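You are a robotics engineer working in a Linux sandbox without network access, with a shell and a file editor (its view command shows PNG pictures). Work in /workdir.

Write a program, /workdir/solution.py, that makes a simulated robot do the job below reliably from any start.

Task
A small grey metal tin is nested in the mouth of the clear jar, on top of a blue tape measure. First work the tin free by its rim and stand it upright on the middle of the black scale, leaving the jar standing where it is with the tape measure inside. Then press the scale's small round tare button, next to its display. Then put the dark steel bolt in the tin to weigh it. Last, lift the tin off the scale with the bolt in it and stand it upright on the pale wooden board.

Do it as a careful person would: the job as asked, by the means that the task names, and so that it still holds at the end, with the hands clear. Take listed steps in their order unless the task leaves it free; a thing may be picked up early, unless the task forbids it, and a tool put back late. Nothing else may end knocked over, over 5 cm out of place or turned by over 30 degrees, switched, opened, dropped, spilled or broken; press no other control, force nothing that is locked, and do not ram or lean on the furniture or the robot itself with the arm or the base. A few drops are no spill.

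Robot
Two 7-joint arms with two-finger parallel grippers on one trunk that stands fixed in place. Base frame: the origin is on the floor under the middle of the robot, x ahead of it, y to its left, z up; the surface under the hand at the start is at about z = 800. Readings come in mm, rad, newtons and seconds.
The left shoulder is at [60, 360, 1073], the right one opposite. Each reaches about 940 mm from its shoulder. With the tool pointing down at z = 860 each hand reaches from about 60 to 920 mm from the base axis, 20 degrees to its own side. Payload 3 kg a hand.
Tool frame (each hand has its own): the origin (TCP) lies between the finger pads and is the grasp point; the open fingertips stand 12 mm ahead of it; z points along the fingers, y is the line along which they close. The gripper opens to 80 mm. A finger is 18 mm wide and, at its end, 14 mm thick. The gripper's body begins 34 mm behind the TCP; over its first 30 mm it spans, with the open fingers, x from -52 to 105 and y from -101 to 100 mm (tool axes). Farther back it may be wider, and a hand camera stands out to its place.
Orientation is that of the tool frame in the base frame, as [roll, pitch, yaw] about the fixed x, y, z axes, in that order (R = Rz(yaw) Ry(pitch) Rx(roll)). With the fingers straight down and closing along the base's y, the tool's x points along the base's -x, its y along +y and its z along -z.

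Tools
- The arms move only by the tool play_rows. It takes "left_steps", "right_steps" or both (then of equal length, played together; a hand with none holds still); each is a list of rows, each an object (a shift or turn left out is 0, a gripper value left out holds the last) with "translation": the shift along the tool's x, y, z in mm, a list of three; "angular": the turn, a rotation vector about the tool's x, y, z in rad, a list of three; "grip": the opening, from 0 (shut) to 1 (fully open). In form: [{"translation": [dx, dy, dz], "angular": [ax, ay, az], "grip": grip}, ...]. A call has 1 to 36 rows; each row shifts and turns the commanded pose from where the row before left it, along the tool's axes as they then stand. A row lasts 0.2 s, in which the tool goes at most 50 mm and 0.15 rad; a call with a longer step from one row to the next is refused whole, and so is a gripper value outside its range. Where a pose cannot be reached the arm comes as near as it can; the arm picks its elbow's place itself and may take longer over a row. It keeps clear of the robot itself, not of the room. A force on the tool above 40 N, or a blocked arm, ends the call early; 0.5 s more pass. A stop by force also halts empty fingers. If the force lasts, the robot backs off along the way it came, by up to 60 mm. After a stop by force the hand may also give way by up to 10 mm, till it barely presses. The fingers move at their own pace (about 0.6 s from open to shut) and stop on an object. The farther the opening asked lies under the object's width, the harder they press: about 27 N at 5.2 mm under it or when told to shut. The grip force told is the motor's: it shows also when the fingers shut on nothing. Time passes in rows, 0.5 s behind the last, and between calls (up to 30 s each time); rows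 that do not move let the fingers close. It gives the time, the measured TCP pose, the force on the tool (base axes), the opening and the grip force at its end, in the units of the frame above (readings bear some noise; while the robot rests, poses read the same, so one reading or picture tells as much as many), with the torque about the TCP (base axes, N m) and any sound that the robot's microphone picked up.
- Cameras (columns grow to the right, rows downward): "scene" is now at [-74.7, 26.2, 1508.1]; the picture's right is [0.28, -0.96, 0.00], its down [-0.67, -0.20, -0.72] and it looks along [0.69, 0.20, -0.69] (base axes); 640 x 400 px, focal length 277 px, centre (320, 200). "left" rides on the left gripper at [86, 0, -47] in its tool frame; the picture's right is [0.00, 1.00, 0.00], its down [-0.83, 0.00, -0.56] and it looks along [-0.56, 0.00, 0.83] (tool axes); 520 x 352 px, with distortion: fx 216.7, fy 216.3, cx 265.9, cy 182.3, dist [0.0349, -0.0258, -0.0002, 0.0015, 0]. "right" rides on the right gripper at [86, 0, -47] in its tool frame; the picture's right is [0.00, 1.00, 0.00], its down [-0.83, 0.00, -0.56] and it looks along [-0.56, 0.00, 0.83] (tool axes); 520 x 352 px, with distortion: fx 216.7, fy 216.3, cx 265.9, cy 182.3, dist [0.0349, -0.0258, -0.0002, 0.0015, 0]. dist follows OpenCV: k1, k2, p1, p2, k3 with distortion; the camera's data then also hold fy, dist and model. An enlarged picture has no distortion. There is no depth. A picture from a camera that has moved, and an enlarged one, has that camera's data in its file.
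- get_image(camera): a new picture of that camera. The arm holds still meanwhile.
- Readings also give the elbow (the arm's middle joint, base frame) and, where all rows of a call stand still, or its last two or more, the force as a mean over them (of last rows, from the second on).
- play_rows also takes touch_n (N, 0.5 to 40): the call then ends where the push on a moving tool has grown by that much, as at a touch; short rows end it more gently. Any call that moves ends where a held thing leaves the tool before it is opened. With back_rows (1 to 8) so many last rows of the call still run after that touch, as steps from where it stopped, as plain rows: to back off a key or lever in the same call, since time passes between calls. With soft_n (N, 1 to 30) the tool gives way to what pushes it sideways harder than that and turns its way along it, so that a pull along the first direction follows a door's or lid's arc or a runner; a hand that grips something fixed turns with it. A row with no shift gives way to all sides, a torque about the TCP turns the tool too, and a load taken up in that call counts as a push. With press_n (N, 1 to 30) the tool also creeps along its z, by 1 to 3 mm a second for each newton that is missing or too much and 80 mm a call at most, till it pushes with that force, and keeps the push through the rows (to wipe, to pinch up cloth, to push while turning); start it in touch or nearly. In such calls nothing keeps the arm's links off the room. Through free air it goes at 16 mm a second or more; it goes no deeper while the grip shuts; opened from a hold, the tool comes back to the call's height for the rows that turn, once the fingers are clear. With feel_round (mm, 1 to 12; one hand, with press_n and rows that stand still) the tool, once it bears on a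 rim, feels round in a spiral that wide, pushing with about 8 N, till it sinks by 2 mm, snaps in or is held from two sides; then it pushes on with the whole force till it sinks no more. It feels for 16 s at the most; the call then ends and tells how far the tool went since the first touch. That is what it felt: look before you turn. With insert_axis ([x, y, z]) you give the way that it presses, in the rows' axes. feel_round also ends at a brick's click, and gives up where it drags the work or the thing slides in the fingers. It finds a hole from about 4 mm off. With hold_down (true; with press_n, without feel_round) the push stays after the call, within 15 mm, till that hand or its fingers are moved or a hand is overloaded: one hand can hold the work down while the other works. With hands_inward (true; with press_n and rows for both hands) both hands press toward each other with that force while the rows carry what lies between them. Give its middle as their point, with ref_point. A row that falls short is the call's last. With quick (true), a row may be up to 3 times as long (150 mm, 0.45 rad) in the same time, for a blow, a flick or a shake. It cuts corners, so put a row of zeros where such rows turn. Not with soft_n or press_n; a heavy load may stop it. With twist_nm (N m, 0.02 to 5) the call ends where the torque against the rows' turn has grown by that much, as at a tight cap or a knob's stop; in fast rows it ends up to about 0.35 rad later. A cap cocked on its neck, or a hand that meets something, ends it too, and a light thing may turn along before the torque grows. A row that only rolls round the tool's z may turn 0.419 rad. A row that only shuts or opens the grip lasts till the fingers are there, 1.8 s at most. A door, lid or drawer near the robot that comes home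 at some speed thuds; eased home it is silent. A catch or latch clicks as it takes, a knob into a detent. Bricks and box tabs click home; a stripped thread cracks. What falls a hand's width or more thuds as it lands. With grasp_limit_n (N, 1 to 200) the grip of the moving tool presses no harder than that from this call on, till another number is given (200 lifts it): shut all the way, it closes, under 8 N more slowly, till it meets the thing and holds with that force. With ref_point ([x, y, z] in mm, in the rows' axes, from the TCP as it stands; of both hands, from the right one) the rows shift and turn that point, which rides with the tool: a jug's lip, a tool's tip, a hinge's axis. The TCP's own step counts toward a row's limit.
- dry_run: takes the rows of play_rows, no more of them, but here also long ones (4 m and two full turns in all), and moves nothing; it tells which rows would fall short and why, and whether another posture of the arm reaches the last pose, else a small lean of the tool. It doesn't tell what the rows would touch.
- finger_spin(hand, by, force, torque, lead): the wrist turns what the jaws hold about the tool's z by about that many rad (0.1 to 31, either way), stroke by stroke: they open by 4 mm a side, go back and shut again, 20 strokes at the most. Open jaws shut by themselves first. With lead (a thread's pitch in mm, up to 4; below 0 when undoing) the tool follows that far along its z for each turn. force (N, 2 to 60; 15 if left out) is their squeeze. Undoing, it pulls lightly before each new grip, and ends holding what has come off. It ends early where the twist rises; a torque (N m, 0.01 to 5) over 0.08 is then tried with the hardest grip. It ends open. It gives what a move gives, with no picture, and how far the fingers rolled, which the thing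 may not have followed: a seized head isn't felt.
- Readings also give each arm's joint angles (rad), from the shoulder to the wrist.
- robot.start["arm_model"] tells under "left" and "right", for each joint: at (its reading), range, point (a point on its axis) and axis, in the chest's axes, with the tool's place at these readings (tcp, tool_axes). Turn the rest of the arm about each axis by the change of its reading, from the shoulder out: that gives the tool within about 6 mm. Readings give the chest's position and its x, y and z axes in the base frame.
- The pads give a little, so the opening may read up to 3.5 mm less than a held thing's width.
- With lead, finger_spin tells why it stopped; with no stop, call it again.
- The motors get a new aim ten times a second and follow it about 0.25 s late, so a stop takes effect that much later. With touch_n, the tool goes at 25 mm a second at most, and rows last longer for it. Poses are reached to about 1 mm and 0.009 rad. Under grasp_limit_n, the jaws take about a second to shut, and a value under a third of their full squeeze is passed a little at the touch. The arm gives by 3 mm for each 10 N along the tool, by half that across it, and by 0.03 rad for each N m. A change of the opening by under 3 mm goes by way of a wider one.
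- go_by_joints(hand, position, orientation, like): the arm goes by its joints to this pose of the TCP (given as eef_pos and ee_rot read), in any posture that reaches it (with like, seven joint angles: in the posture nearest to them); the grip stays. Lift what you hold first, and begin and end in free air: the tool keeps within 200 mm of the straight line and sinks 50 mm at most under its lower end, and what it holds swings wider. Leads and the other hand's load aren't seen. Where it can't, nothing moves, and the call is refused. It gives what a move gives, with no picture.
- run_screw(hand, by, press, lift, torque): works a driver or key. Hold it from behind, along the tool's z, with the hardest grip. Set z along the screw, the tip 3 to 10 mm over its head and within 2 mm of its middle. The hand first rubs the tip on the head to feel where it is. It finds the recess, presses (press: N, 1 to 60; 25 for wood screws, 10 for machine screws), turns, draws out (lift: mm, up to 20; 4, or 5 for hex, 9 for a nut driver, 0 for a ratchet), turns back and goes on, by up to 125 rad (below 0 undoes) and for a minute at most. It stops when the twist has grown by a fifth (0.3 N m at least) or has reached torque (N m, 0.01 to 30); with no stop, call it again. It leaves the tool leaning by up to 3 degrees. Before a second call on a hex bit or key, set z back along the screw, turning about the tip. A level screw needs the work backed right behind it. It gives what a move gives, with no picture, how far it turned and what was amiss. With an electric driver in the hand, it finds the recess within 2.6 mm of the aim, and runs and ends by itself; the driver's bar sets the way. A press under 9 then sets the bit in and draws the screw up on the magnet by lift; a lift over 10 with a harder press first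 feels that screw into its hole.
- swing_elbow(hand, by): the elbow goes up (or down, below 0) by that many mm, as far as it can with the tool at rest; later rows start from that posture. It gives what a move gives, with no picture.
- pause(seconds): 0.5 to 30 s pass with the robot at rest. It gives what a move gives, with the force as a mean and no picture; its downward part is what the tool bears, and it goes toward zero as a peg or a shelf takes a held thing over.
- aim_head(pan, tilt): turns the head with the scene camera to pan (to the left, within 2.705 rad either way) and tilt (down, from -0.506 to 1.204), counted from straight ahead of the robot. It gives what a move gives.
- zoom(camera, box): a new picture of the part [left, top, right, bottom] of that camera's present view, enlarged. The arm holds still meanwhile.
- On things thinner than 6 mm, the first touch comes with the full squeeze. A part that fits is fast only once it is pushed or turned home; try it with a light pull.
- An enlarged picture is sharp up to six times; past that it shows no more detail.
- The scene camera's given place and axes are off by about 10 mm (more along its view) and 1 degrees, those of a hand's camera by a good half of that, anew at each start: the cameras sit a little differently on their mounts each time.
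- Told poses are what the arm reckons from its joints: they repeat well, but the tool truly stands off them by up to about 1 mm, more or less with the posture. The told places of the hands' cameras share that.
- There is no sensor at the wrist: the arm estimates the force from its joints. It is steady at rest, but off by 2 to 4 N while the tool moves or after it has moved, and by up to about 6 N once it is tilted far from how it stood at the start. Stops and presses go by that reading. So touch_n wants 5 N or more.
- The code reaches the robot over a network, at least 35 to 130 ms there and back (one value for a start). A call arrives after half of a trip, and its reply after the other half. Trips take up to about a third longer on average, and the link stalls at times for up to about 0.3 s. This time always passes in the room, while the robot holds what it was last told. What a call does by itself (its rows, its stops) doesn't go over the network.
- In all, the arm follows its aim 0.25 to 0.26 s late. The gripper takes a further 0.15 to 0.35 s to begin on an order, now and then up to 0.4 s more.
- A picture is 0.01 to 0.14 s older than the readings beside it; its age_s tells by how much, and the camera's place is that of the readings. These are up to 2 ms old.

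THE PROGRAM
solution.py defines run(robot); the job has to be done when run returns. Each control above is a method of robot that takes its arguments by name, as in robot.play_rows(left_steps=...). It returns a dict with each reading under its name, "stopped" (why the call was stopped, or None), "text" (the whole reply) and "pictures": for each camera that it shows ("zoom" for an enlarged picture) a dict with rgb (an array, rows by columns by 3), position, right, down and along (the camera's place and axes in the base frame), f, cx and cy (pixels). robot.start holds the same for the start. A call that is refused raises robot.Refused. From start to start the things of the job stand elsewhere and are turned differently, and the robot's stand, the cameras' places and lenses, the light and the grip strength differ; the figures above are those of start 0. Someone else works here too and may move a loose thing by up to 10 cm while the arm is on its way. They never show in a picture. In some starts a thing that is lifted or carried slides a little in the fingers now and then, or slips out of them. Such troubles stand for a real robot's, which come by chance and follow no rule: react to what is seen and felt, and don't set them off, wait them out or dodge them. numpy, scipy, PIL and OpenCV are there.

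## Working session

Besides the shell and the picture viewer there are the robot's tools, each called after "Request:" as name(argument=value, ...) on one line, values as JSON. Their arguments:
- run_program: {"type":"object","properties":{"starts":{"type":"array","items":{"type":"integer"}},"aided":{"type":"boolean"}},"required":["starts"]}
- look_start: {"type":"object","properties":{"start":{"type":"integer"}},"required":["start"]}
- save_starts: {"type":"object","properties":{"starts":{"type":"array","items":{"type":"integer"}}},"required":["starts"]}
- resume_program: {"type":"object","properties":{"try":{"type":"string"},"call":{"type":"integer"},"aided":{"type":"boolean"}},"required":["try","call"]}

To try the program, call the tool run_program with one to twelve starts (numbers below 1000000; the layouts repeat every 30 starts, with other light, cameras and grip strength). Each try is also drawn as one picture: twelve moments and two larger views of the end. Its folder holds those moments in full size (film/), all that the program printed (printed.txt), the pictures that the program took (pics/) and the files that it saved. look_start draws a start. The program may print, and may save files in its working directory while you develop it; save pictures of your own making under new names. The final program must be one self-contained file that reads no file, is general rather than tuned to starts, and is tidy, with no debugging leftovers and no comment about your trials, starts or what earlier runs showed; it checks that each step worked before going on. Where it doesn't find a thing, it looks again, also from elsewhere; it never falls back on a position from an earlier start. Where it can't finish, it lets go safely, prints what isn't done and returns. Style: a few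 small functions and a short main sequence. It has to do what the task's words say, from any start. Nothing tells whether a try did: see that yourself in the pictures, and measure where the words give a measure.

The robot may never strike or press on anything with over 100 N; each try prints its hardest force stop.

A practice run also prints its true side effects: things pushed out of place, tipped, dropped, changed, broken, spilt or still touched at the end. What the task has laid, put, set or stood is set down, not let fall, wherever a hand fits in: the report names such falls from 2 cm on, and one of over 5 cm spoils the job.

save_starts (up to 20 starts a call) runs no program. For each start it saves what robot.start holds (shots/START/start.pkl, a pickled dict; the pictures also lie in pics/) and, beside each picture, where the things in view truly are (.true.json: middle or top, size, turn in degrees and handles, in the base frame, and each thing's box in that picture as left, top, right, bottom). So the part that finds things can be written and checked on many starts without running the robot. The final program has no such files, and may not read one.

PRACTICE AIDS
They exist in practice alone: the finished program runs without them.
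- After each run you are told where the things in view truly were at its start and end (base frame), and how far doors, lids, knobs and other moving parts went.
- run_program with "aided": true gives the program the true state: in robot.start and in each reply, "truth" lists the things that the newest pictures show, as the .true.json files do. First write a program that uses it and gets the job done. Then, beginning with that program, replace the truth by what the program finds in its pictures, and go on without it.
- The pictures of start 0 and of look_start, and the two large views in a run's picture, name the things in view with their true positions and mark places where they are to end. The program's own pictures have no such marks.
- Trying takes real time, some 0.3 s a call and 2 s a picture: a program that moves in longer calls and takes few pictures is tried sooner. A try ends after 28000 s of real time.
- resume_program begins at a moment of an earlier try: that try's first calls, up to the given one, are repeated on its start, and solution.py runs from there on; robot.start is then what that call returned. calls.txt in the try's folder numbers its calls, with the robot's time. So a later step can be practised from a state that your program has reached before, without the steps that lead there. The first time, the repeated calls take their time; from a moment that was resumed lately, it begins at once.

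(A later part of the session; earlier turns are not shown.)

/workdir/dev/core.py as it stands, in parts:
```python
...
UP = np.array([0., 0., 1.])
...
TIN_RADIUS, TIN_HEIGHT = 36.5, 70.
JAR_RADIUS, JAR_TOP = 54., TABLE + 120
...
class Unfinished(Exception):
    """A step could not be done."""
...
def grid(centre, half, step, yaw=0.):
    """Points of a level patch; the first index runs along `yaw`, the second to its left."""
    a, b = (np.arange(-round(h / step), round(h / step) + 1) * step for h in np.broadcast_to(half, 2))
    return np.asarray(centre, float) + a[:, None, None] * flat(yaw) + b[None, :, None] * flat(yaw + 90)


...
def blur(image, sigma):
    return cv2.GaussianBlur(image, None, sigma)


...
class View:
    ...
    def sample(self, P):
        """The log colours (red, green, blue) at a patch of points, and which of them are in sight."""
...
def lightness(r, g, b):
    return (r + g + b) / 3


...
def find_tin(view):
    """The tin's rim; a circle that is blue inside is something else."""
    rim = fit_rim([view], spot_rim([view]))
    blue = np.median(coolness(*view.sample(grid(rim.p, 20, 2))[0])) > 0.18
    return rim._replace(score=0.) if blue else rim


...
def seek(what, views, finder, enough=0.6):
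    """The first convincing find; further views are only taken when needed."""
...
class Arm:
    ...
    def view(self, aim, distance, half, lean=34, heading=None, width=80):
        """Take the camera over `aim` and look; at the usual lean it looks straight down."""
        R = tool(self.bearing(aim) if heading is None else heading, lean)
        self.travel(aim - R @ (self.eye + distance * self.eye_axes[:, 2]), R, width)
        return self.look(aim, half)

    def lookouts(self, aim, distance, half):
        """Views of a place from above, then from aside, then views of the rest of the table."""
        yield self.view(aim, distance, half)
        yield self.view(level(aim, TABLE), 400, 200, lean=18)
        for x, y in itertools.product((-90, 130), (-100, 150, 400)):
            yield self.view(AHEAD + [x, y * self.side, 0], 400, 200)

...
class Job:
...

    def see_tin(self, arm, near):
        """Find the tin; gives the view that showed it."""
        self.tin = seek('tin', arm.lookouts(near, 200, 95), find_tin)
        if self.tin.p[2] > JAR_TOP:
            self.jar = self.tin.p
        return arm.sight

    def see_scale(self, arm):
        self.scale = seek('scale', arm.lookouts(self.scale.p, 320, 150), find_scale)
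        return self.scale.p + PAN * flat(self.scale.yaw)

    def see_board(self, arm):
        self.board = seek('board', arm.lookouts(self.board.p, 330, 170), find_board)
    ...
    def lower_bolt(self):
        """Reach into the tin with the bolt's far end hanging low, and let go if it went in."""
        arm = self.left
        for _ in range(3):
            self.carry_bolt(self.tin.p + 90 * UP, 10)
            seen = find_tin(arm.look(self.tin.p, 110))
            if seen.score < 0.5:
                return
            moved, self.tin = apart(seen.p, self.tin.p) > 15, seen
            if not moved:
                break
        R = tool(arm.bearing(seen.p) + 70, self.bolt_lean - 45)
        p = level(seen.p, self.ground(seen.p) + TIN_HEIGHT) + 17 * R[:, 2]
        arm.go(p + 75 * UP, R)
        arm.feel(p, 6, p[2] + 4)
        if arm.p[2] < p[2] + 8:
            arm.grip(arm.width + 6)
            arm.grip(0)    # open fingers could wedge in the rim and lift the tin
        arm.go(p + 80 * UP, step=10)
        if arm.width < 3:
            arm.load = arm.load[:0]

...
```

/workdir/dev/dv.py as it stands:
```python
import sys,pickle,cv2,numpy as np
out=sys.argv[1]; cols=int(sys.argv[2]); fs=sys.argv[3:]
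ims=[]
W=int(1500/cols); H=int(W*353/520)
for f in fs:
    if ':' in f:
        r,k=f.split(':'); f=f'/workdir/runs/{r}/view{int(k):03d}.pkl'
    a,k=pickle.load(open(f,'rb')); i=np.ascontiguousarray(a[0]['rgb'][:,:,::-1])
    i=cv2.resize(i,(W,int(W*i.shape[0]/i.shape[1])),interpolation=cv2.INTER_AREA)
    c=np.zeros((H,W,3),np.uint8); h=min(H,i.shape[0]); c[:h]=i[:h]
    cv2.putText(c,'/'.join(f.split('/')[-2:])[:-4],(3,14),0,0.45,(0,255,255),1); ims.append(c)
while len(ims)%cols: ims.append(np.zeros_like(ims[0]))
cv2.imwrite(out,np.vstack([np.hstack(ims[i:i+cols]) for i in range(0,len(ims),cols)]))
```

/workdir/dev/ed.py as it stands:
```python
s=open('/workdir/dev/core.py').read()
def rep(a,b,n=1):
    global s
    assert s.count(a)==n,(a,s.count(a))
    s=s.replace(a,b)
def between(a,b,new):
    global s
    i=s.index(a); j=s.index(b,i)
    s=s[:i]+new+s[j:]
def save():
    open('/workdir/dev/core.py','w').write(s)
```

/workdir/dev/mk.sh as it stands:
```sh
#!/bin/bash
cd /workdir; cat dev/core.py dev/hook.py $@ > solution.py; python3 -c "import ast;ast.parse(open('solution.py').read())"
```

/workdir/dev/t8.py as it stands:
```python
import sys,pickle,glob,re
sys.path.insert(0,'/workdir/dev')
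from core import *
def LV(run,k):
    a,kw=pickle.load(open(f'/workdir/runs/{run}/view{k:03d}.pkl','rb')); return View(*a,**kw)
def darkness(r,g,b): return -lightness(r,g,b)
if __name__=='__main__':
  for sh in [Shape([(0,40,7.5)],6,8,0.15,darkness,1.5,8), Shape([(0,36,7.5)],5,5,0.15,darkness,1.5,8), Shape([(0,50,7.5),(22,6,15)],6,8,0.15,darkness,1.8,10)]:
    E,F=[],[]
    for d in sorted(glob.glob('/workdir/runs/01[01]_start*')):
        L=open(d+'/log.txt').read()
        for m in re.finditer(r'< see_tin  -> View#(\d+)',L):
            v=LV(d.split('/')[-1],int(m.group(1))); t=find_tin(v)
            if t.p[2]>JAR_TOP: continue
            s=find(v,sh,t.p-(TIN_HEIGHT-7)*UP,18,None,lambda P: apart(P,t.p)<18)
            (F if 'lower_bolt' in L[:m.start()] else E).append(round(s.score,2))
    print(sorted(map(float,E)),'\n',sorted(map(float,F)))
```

Request:
run_program(starts=[3300,3305,3317,3328])

```text
start 3300: the program ran to its end; ended at 236 s after 140 calls; force stops 0; side effects: none; picture: runs/018_start3300/film.png
truly, at the start (base frame, mm): small tin middle [809.0, -126.0, 906.0], turned -90.0 degrees; kitchen scale pan top [668.0, 160.0, 818.0], turned -90.0 degrees; kitchen scale tare button middle [564.0, 105.0, 819.0], slid to -0.0 (shut 0.0, open 2.0); bolt middle [856.0, 78.0, 806.0], turned 173.0 degrees; cage base board middle [608.0, -81.0, 807.0], turned 85.0 degrees; bottle cap middle [889.0, -331.0, 995.0], turned -70.0 degrees; brush jar middle [810.0, -130.0, 860.0], turned -90.0 degrees; water bottle middle [889.0, -331.0, 899.0], turned -70.0 degrees; tape measure middle [810.0, -130.0, 837.0], turned -90.0 degrees; wire frame middle [917.0, -330.0, 812.0], turned -92.0 degrees; wire frame middle [913.0, -331.0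, 808.0], turned -92.0 degrees; wire frame middle [923.0, -322.0, 814.0], turned -84.0 degrees; wire frame middle [921.0, -328.0, 810.0], turned -84.0 degrees
truly, at the end (base frame, mm): small tin middle [611.0, -85.0, 850.0], turned -76.0 degrees; kitchen scale pan top [668.0, 160.0, 818.0], turned -90.0 degrees; kitchen scale tare button middle [564.0, 105.0, 819.0], slid to -0.0 (shut 0.0, open 2.0); bolt middle [605.0, -88.0, 825.0], turned 135.0 degrees; cage base board middle [608.0, -81.0, 807.0], turned 85.0 degrees; bottle cap middle [889.0, -331.0, 995.0], turned -70.0 degrees; kitchen scale middle [650.0, 160.0, 809.0], turned -90.0 degrees
truly, parts that move: kitchen scale tare button slides from 0 (shut) to 2 (open) mm: -0 at the start, -0 to 1.6 on the way, -0 at the end; row of wire ends turns from 0 (shut) to 100 (open) degrees: -0 at the start, -0 to -0 on the way, -0 at the end; row of wire tips turns from 0 (shut) to 120 (open) degrees: -0 at the start, -0 to -0 on the way, -0 at the end; long-nose pliers handle turns from 0 (shut) to 30 (open) degrees: 0 at the start, 0 to 0 on the way, 0 at the end; row of wire tips turns from 0 (shut) to 120 (open) degrees: -0 at the start, -0 to -0 on the way, -0 at the end; row of wire ends turns from 0 (shut) to 100 (open) degrees: 0 at the start, 0 to 0 on the way, 0 at the end; row of wire tips turns from 0 (shut) to 120 (open) degrees: -0 at the start, -0 to -0 on the way, -0 at the end; row of wire ends turns from 0 (shut) to 100 (open) degrees: -0 at the start, -0 to -0 on the way, -0 at the end
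Done.
time 235.5 calls 140 views 42

start 3305: the program ran to its end; ended at 231 s after 130 calls; force stops 0; side effects: none; picture: runs/018_start3305/film.png
truly, at the start (base frame, mm): small tin middle [810.0, -126.0, 906.0], turned -90.0 degrees; kitchen scale pan top [668.0, 160.0, 818.0], turned -90.0 degrees; kitchen scale tare button middle [564.0, 105.0, 819.0], slid to -0.0 (shut 0.0, open 2.0); bolt middle [890.0, 100.0, 806.0], turned -92.0 degrees; cage base board middle [624.0, -284.0, 807.0], turned 179.0 degrees; kitchen scale middle [650.0, 160.0, 809.0], turned -90.0 degrees; bottle cap middle [889.0, -331.0, 995.0], turned -70.0 degrees
truly, at the end (base frame, mm): small tin middle [621.0, -285.0, 850.0], turned -107.0 degrees; kitchen scale pan top [668.0, 160.0, 818.0], turned -90.0 degrees; kitchen scale tare button middle [564.0, 105.0, 819.0], slid to -0.0 (shut 0.0, open 2.0); bolt middle [615.0, -288.0, 825.0], turned -70.0 degrees; cage base board middle [624.0, -284.0, 807.0], turned 179.0 degrees; bottle cap middle [889.0, -331.0, 995.0], turned -70.0 degrees; kitchen scale middle [650.0, 160.0, 809.0], turned -90.0 degrees
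truly, parts that move: kitchen scale tare button slides from 0 (shut) to 2 (open) mm: -0 at the start, -0 to 1.5 on the way, -0 at the end; long-nose pliers handle turns from 0 (shut) to 30 (open) degrees: 0 at the start, 0 to 0 on the way, 0 at the end; row of wire tips turns from 0 (shut) to 120 (open) degrees: -0 at the start, -0 to -0 on the way, -0 at the end; row of wire tips turns from 0 (shut) to 120 (open) degrees: -0 at the start, -0 to -0 on the way, -0 at the end
Done.
time 230.6 calls 130 views 42

start 3317: the program ran to its end; ended at 223 s after 138 calls; force stops 0; side effects: none; picture: runs/018_start3317/film.png
truly, at the start (base frame, mm): small tin middle [810.0, -126.0, 906.0], turned -90.0 degrees; kitchen scale pan top [668.0, 160.0, 818.0], turned -90.0 degrees; kitchen scale tare button middle [564.0, 105.0, 819.0], slid to -0.0 (shut 0.0, open 2.0); bolt middle [862.0, 201.0, 806.0], turned 31.0 degrees; cage base board middle [620.0, -185.0, 807.0], turned -116.0 degrees
truly, at the end (base frame, mm): small tin middle [617.0, -187.0, 850.0], turned -87.0 degrees; kitchen scale pan top [668.0, 160.0, 818.0], turned -90.0 degrees; kitchen scale tare button middle [564.0, 105.0, 819.0], slid to -0.0 (shut 0.0, open 2.0); bolt middle [668.0, 403.0, 806.0], turned 144.0 degrees; cage base board middle [620.0, -185.0, 807.0], turned -117.0 degrees; bottle cap middle [889.0, -331.0, 995.0], turned -70.0 degrees; kitchen scale middle [650.0, 160.0, 809.0], turned -90.0 degrees
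truly, parts that move: kitchen scale tare button slides from 0 (shut) to 2 (open) mm: -0 at the start, -0 to 1.4 on the way, -0 at the end; row of wire ends turns from 0 (shut) to 100 (open) degrees: -0 at the start, -0 to -0 on the way, -0 at the end; row of wire tips turns from 0 (shut) to 120 (open) degrees: -0 at the start, -0 to -0 on the way, -0 at the end; long-nose pliers handle turns from 0 (shut) to 30 (open) degrees: 0 at the start, 0 to 0 on the way, 0 at the end; row of wire tips turns from 0 (shut) to 120 (open) degrees: -0 at the start, -0 to -0 on the way, -0 at the end; row of wire tips turns from 0 (shut) to 120 (open) degrees: -0 at the start, -0 to -0 on the way, -0 at the end
Not done: standing the tin on the board (the bolt is not seen in the tin).
time 223.3 calls 138 views 42

start 3328: the program ran to its end; ended at 44 s after 25 calls; force stops 0; side effects: none; picture: runs/018_start3328/film.png
truly, at the start (base frame, mm): small tin middle [759.0, -126.0, 906.0], turned -90.0 degrees; kitchen scale pan top [618.0, 160.0, 818.0], turned -90.0 degrees; kitchen scale tare button middle [514.0, 105.0, 819.0], slid to -0.0 (shut 0.0, open 2.0); bolt middle [785.0, 156.0, 806.0], turned 137.0 degrees; cage base board middle [550.0, -91.0, 807.0], turned -79.0 degrees; bottle cap middle [839.0, -331.0, 995.0], turned -70.0 degrees; water bottle middle [839.0, -331.0, 899.0], turned -70.0 degrees; brush jar middle [760.0, -130.0, 860.0], turned -90.0 degrees; tape measure middle [760.0, -130.0, 837.0], turned -90.0 degrees; wire frame middle [867.0, -330.0, 812.0], turned -92.0 degrees; wire frame middle [873.0, -322.0, 814.0], turned -84.0 degrees; wire frame middle [863.0, -331.0, 808.0], turned -92.0 degrees; wire frame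 middle [871.0, -328.0, 810.0], turned -84.0 degrees; wire frame middle [868.0, -332.0, 805.0], turned -91.0 degrees; wire frame middle [863.0, -327.0, 801.0], turned -91.0 degrees; wire frame middle [875.0, -328.0, 807.0], turned -84.0 degrees
truly, at the end (base frame, mm): small tin middle [759.0, -126.0, 906.0], turned -90.0 degrees; kitchen scale pan top [618.0, 160.0, 818.0], turned -90.0 degrees; kitchen scale tare button middle [514.0, 105.0, 819.0], slid to -0.0 (shut 0.0, open 2.0); bolt middle [785.0, 156.0, 806.0], turned 137.0 degrees; cage base board middle [550.0, -91.0, 807.0], turned -79.0 degrees; bottle cap middle [839.0, -331.0, 995.0], turned -70.0 degrees; kitchen scale middle [600.0, 160.0, 809.0], turned -90.0 degrees; water bottle middle [839.0, -331.0, 899.0], turned -70.0 degrees
truly, parts that move: kitchen scale tare button slides from 0 (shut) to 2 (open) mm: -0 at the start, -0 to -0 on the way, -0 at the end; row of wire tips turns from 0 (shut) to 120 (open) degrees: -0 at the start, -0 to -0 on the way, -0 at the end; row of wire ends turns from 0 (shut) to 100 (open) degrees: -0 at the start, -0 to -0 on the way, -0 at the end; row of wire ends turns from 0 (shut) to 100 (open) degrees: -0 at the start, -0 to -0 on the way, -0 at the end; row of wire tips turns from 0 (shut) to 120 (open) degrees: -0 at the start, -0 to -0 on the way, -0 at the end; row of wire tips turns from 0 (shut) to 120 (open) degrees: -0 at the start, -0 to -0 on the way, -0 at the end; row of wire tips turns from 0 (shut) to 120 (open) degrees: -0 at the start, -0 to -0 on the way, -0 at the end; row of wire tips turns from 0 (shut) to 120 (open) degrees: -0 at the start, -0 to -0 on the way, -0 at the end
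Not done: picking up the bolt, standing the tin on the scale, taring the scale, weighing the bolt in the tin, standing the tin on the board (there is no clear way to the bolt).
time 44.5 calls 25 views 14
```

```bash
cd /workdir; sed -n '/> weigh_bolt/,/> tin_to_board/p' runs/018_start3317/log.txt | cut -c1-190; echo; grep -E "SHIFT|find_bolt|plan_bolt|dry" runs/018_start3328/log.txt | cut -c1-170 | head; echo; for r in 3300 3305; do grep -E "SHIFT|> stand_tin|> let_go|> lay_bolt|find_button|< pinch_tin" runs/018_start$r/log.txt | cut -c1-60 | awk '{$1="";$2="";printf "%s |",$0}'; echo; done
```

```text
  94  145.0 > weigh_bolt 
  94  145.0   SHIFT [ 7. 76.  0.]
  94  145.0   > lower_bolt 
  94  145.0     > carry_bolt  [671.  233.3 974.6] 10
  96  149.4       . l 14  [670.9 233.2 974.1] R(h 58, lean 10) w 6.6 F [-1. -0. -0.] 
  97  149.4     = spot_rim (View#30) -> Rim([619.  229.3 880. ], tilt 0.0@0, 0.41) [0.1s]
  97  149.4     = fit_rim (View#30) Rim([619.  229.3 880. ], tilt 0.0@0, 0.41) -> Rim([628.  233.8 894.9], tilt 14.3@-124, 0.48) [0.1s]
  97  149.4   > lay_bolt_aside 
  98  152.6     . l 12  [662.3 395.6 850.3] R(h 53, lean 35) w 6.6 F [-1.  0. -1.] 
  98  152.6     > let_go left 820.0
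  99  157.6       . l 32 {'touch_n': 6} [662.5 395.3 817.7] R(h 53, lean 35) w 6.6 F [0. 1. 0.] STOP row 22 (left hand): touch; the commanded pose now lies on the row's line, as far along as
  99  157.6       = feel left [662.3 395.6 800. ] 6 820.0 -> True [0.0s]
 100  158.8       . l 1  [662.5 395.3 817.7] R(h 53, lean 35) w 26.5 F [ 1.  1. -0.] 
 101  160.1       . l 4  [661.9 395.6 867.2] R(h 53, lean 35) w 26.5 F [ 1.  0. -2.] 
 101  160.1   > see_tin  left [671.  233.3 884.6]
 102  164.5     . l 13  [627.7 241.6 997.3] R(h -12, lean 34) w 80.0 F [ 0. -0.  1.] 
 103  164.5     = spot_rim (View#31) -> Rim([667.  159.3 890. ], tilt 0.0@0, 0.68) [0.1s]
 103  164.5     = fit_rim (View#31) Rim([667.  159.3 890. ], tilt 0.0@0, 0.68) -> Rim([666.4 160.  889.6], tilt 0.9@119, 1.00) [0.0s]
 103  164.5   < see_tin  -> View#31 
 103  164.5   = holds_bolt View#31 Rim([666.4 160.  889.6], tilt 0.9@119, 1.00) -> True [0.0s]
 103  164.5   > park left
 104  169.8     . l 23  [ 479.8  420.1 1120.1] R(h 90, lean 0) w 80.0 F [ 0. -1.  1.] 
 104  169.8 > tin_to_board 

  23   37.1     = find_bolt  View#12 () -> Spot([786.4 156.8 805. ], 228.0, 0.76) [0.4s]
  23   37.1     SHIFT [-71.  60.   0.]

  SHIFT [-65. 46. 0.] |  < pinch_tin -> True |  SHIFT [-85. -5. 0.] |  > stand_tin 'scale' [7] 18.0 |  > let_go right 879.9 |  SHIFT [-72. -8. 0.] |  = find_button View#24 Spot([580.1 150.1 818. ] |  = find_button View#27 Spot([650.7 158.1 818. ] |  SHIFT [ -4. -79. 0.] |  SHIFT [ 25. -55. 0.] |  < pinch_tin -> False |  < pinch_tin -> True |  SHIFT [-93. 33. 0.] |  > stand_tin 'board' [7] 0 |  > let_go right 872.5 |
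  SHIFT [-77. 52. 0.] |  < pinch_tin -> True |  SHIFT [-91. -23. 0.] |  > stand_tin 'scale' [7] 18.0 |  > let_go right 881.5 |  SHIFT [ 43. -83. 0.] |  = find_button View#24 Spot([695.2 77.6 818. ] |  = find_button View#27 Spot([651.2 161.6 818. ] |  SHIFT [ 46. -45. 0.] |  SHIFT [-77. -38. 0.] |  < pinch_tin -> False |  < pinch_tin -> True |  SHIFT [-59. -77. 0.] |  > stand_tin 'board' [7] 0 |  > let_go right 872.8 |
```

```bash
cd /workdir; cat > dev/t31.py <<'EOF'
import sys,glob,re
sys.path.insert(0,'/workdir/dev')
from t8 import *
def bar(view,tin,gaps,wide=29,long=13,q=50):
    best=(0,)
    for yaw in range(0,180,8):
        light=cv2.blur(lightness(*view.sample(grid(tin.p-(TIN_HEIGHT-7)*UP,(long,wide),1,yaw))[0]),(3,3))
        for g in gaps:
            valley=np.percentile(np.minimum(light[:,:-2*g],light[:,2*g:])-light[:,g:-g],q,axis=0)
            best=max(best,(round(float(valley.max()),2),yaw,g,int(valley.argmax())+g-wide))
    return best
if __name__=='__main__':
    v=LV('018_start3317',31); t=find_tin(v)
    for g in (4,8,12): print(bar(v,t,[g]))
EOF
python3 dev/t31.py; python3 dev/dv.py viz/m.png 3 018_start3317:{30,31,41}
```

```text
(0.3, 168, 4, -21)
(0.38, 168, 8, -21)
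(0.23, 176, 12, -17)
```

View /workdir/viz/m.png

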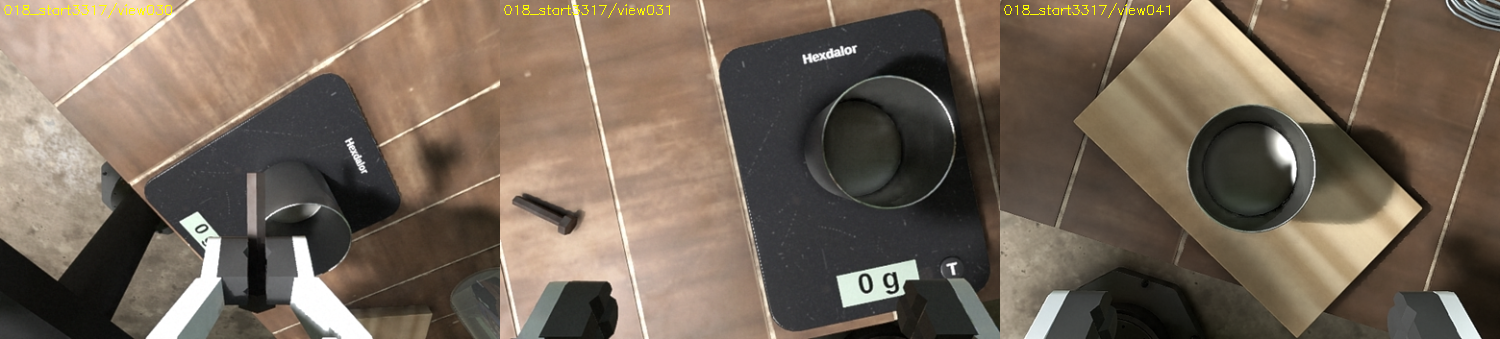

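```bash
cd /workdir/dev; cat > e6.py <<'EOF'
from ed import *
between('''    def see_tin(self, arm, near):''','''    def see_scale(''','''    def see_tin(self, arm, near):
        """Find the tin; gives a close view of it from straight above."""
        for _ in range(4):
            self.tin = seek('tin', arm.lookouts(near, 200, 95), find_tin)
            near = self.tin.p
            if near[2] > JAR_TOP:
                self.jar = near
            if np.linalg.norm(near - arm.sight.aim) < 30:
                return arm.sight
        raise Unfinished('the tin cannot be made out')

''')
rep('''            if seen.score < 0.5:
                return
''','''            if seen.score < 0.7:
                return
''')
save()
EOF
python3 e6.py; cd ..; dev/mk.sh dev/shift.py; grep -h -A3 "= spot_rim (View#[0-9]*, View" runs/01[4-8]*/log.txt | grep "spot_rim (View#[0-9]*, " | awk '{print $(NF-1)}' | tr -d ')' | sort | head -5 | tr '\n' ' '
```

```text
0.53 0.56 0.56 0.56 0.56 
```

Request:
run_program(starts=[3317,3309,3324])

```text
start 3317: the program ran to its end; ended at 272 s after 160 calls; force stops 0; side effects: none; picture: runs/019_start3317/film.png
truly, at the start (base frame, mm): small tin middle [810.0, -126.0, 906.0], turned -90.0 degrees; kitchen scale pan top [668.0, 160.0, 818.0], turned -90.0 degrees; kitchen scale tare button middle [564.0, 105.0, 819.0], slid to -0.0 (shut 0.0, open 2.0); bolt middle [862.0, 201.0, 806.0], turned 31.0 degrees; cage base board middle [620.0, -185.0, 807.0], turned -116.0 degrees
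truly, at the end (base frame, mm): small tin middle [619.0, -186.0, 850.0], turned -91.0 degrees; kitchen scale pan top [668.0, 160.0, 818.0], turned -90.0 degrees; kitchen scale tare button middle [564.0, 105.0, 819.0], slid to -0.0 (shut 0.0, open 2.0); bolt middle [615.0, -192.0, 825.0], turned 112.0 degrees; cage base board middle [620.0, -185.0, 807.0], turned -117.0 degrees; bottle cap middle [889.0, -331.0, 995.0], turned -70.0 degrees; kitchen scale middle [650.0, 160.0, 809.0], turned -90.0 degrees
truly, parts that move: kitchen scale tare button slides from 0 (shut) to 2 (open) mm: -0 at the start, -0 to 1.7 on the way, -0 at the end; row of wire ends turns from 0 (shut) to 100 (open) degrees: -0 at the start, -0 to -0 on the way, -0 at the end; row of wire tips turns from 0 (shut) to 120 (open) degrees: -0 at the start, -0 to -0 on the way, -0 at the end; long-nose pliers handle turns from 0 (shut) to 30 (open) degrees: 0 at the start, 0 to 0 on the way, 0 at the end; row of wire tips turns from 0 (shut) to 120 (open) degrees: -0 at the start, -0 to -0 on the way, -0 at the end; row of wire tips turns from 0 (shut) to 120 (open) degrees: -0 at the start, -0 to -0 on the way, -0 at the end
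Done.
time 271.5 calls 160 views 47

start 3309: the program ran to its end; ended at 241 s after 139 calls; force stops 0; side effects: none; picture: runs/019_start3309/film.png
truly, at the start (base frame, mm): small tin middle [809.0, -126.0, 906.0], turned -90.0 degrees; kitchen scale pan top [668.0, 160.0, 818.0], turned -90.0 degrees; kitchen scale tare button middle [564.0, 105.0, 819.0], slid to -0.0 (shut 0.0, open 2.0); bolt middle [899.0, 105.0, 806.0], turned 0.0 degrees; cage base board middle [667.0, -219.0, 807.0], turned -89.0 degrees; kitchen scale middle [650.0, 160.0, 809.0], turned -90.0 degrees
truly, at the end (base frame, mm): small tin middle [668.0, -219.0, 850.0], turned -96.0 degrees; kitchen scale pan top [668.0, 160.0, 818.0], turned -90.0 degrees; kitchen scale tare button middle [564.0, 105.0, 819.0], slid to -0.0 (shut 0.0, open 2.0); bolt middle [666.0, -220.0, 825.0], turned 107.0 degrees; cage base board middle [667.0, -219.0, 807.0], turned -89.0 degrees; bottle cap middle [889.0, -331.0, 995.0], turned -70.0 degrees; kitchen scale middle [650.0, 160.0, 809.0], turned -90.0 degrees
truly, parts that move: kitchen scale tare button slides from 0 (shut) to 2 (open) mm: -0 at the start, -0 to 1.5 on the way, -0 at the end; row of wire ends turns from 0 (shut) to 100 (open) degrees: -0 at the start, -0 to -0 on the way, -0 at the end; row of wire tips turns from 0 (shut) to 120 (open) degrees: -0 at the start, -0 to -0 on the way, -0 at the end; long-nose pliers handle turns from 0 (shut) to 30 (open) degrees: 0 at the start, 0 to 0 on the way, 0 at the end; row of wire ends turns from 0 (shut) to 100 (open) degrees: 0 at the start, 0 to 0 on the way, 0 at the end; row of wire tips turns from 0 (shut) to 120 (open) degrees: -0 at the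 start, -0 to -0 on the way, -0 at the end; row of wire ends turns from 0 (shut) to 100 (open) degrees: -0 at the start, -0 to -0 on the way, -0 at the end; row of wire tips turns from 0 (shut) to 120 (open) degrees: -0 at the start, -0 to -0 on the way, -0 at the end
Done.
time 240.8 calls 139 views 42

start 3324: the program ran to its end; ended at 241 s after 141 calls; force stops 0; side effects: none; picture: runs/019_start3324/film.png
truly, at the start (base frame, mm): small tin middle [759.0, -76.0, 906.0], turned -90.0 degrees; kitchen scale pan top [618.0, 210.0, 818.0], turned -90.0 degrees; kitchen scale tare button middle [514.0, 155.0, 819.0], slid to -0.0 (shut 0.0, open 2.0); bolt middle [863.0, 178.0, 806.0], turned 5.0 degrees; cage base board middle [548.0, -39.0, 807.0], turned -87.0 degrees; bottle cap middle [839.0, -281.0, 995.0], turned -70.0 degrees; brush jar middle [760.0, -80.0, 860.0], turned -90.0 degrees; kitchen scale middle [600.0, 210.0, 809.0], turned -90.0 degrees; tape measure middle [760.0, -80.0, 837.0], turned -90.0 degrees; water bottle middle [839.0, -281.0, 899.0], turned -70.0 degrees
truly, at the end (base frame, mm): small tin middle [552.0, -42.0, 850.0], turned -84.0 degrees; kitchen scale pan top [618.0, 210.0, 818.0], turned -90.0 degrees; kitchen scale tare button middle [514.0, 155.0, 819.0], slid to -0.0 (shut 0.0, open 2.0); bolt middle [546.0, -46.0, 825.0], turned -49.0 degrees; cage base board middle [548.0, -39.0, 807.0], turned -87.0 degrees; kitchen scale middle [600.0, 210.0, 809.0], turned -90.0 degrees; bottle cap middle [839.0, -281.0, 995.0], turned -70.0 degrees
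truly, parts that move: kitchen scale tare button slides from 0 (shut) to 2 (open) mm: -0 at the start, -0 to 1.6 on the way, -0 at the end; long-nose pliers handle turns from 0 (shut) to 30 (open) degrees: 0 at the start, 0 to 0 on the way, -0 at the end; row of wire ends turns from 0 (shut) to 100 (open) degrees: -0 at the start, -0 to -0 on the way, -0 at the end; row of wire ends turns from 0 (shut) to 100 (open) degrees: -0 at the start, -0 to -0 on the way, -0 at the end; row of wire tips turns from 0 (shut) to 120 (open) degrees: -0 at the start, -0 to -0 on the way, -0 at the end; row of wire tips turns from 0 (shut) to 120 (open) degrees: -0 at the start, -0 to -0 on the way, -0 at the end; row of wire tips turns from 0 (shut) to 120 (open) degrees: -0 at the start, -0 to -0 on the way, -0 at the end; row of wire tips turns from 0 (shut) to 120 (open) degrees: -0 at the start, -0 to -0 on the way, -0 at the end
Done.
time 240.8 calls 141 views 43
```

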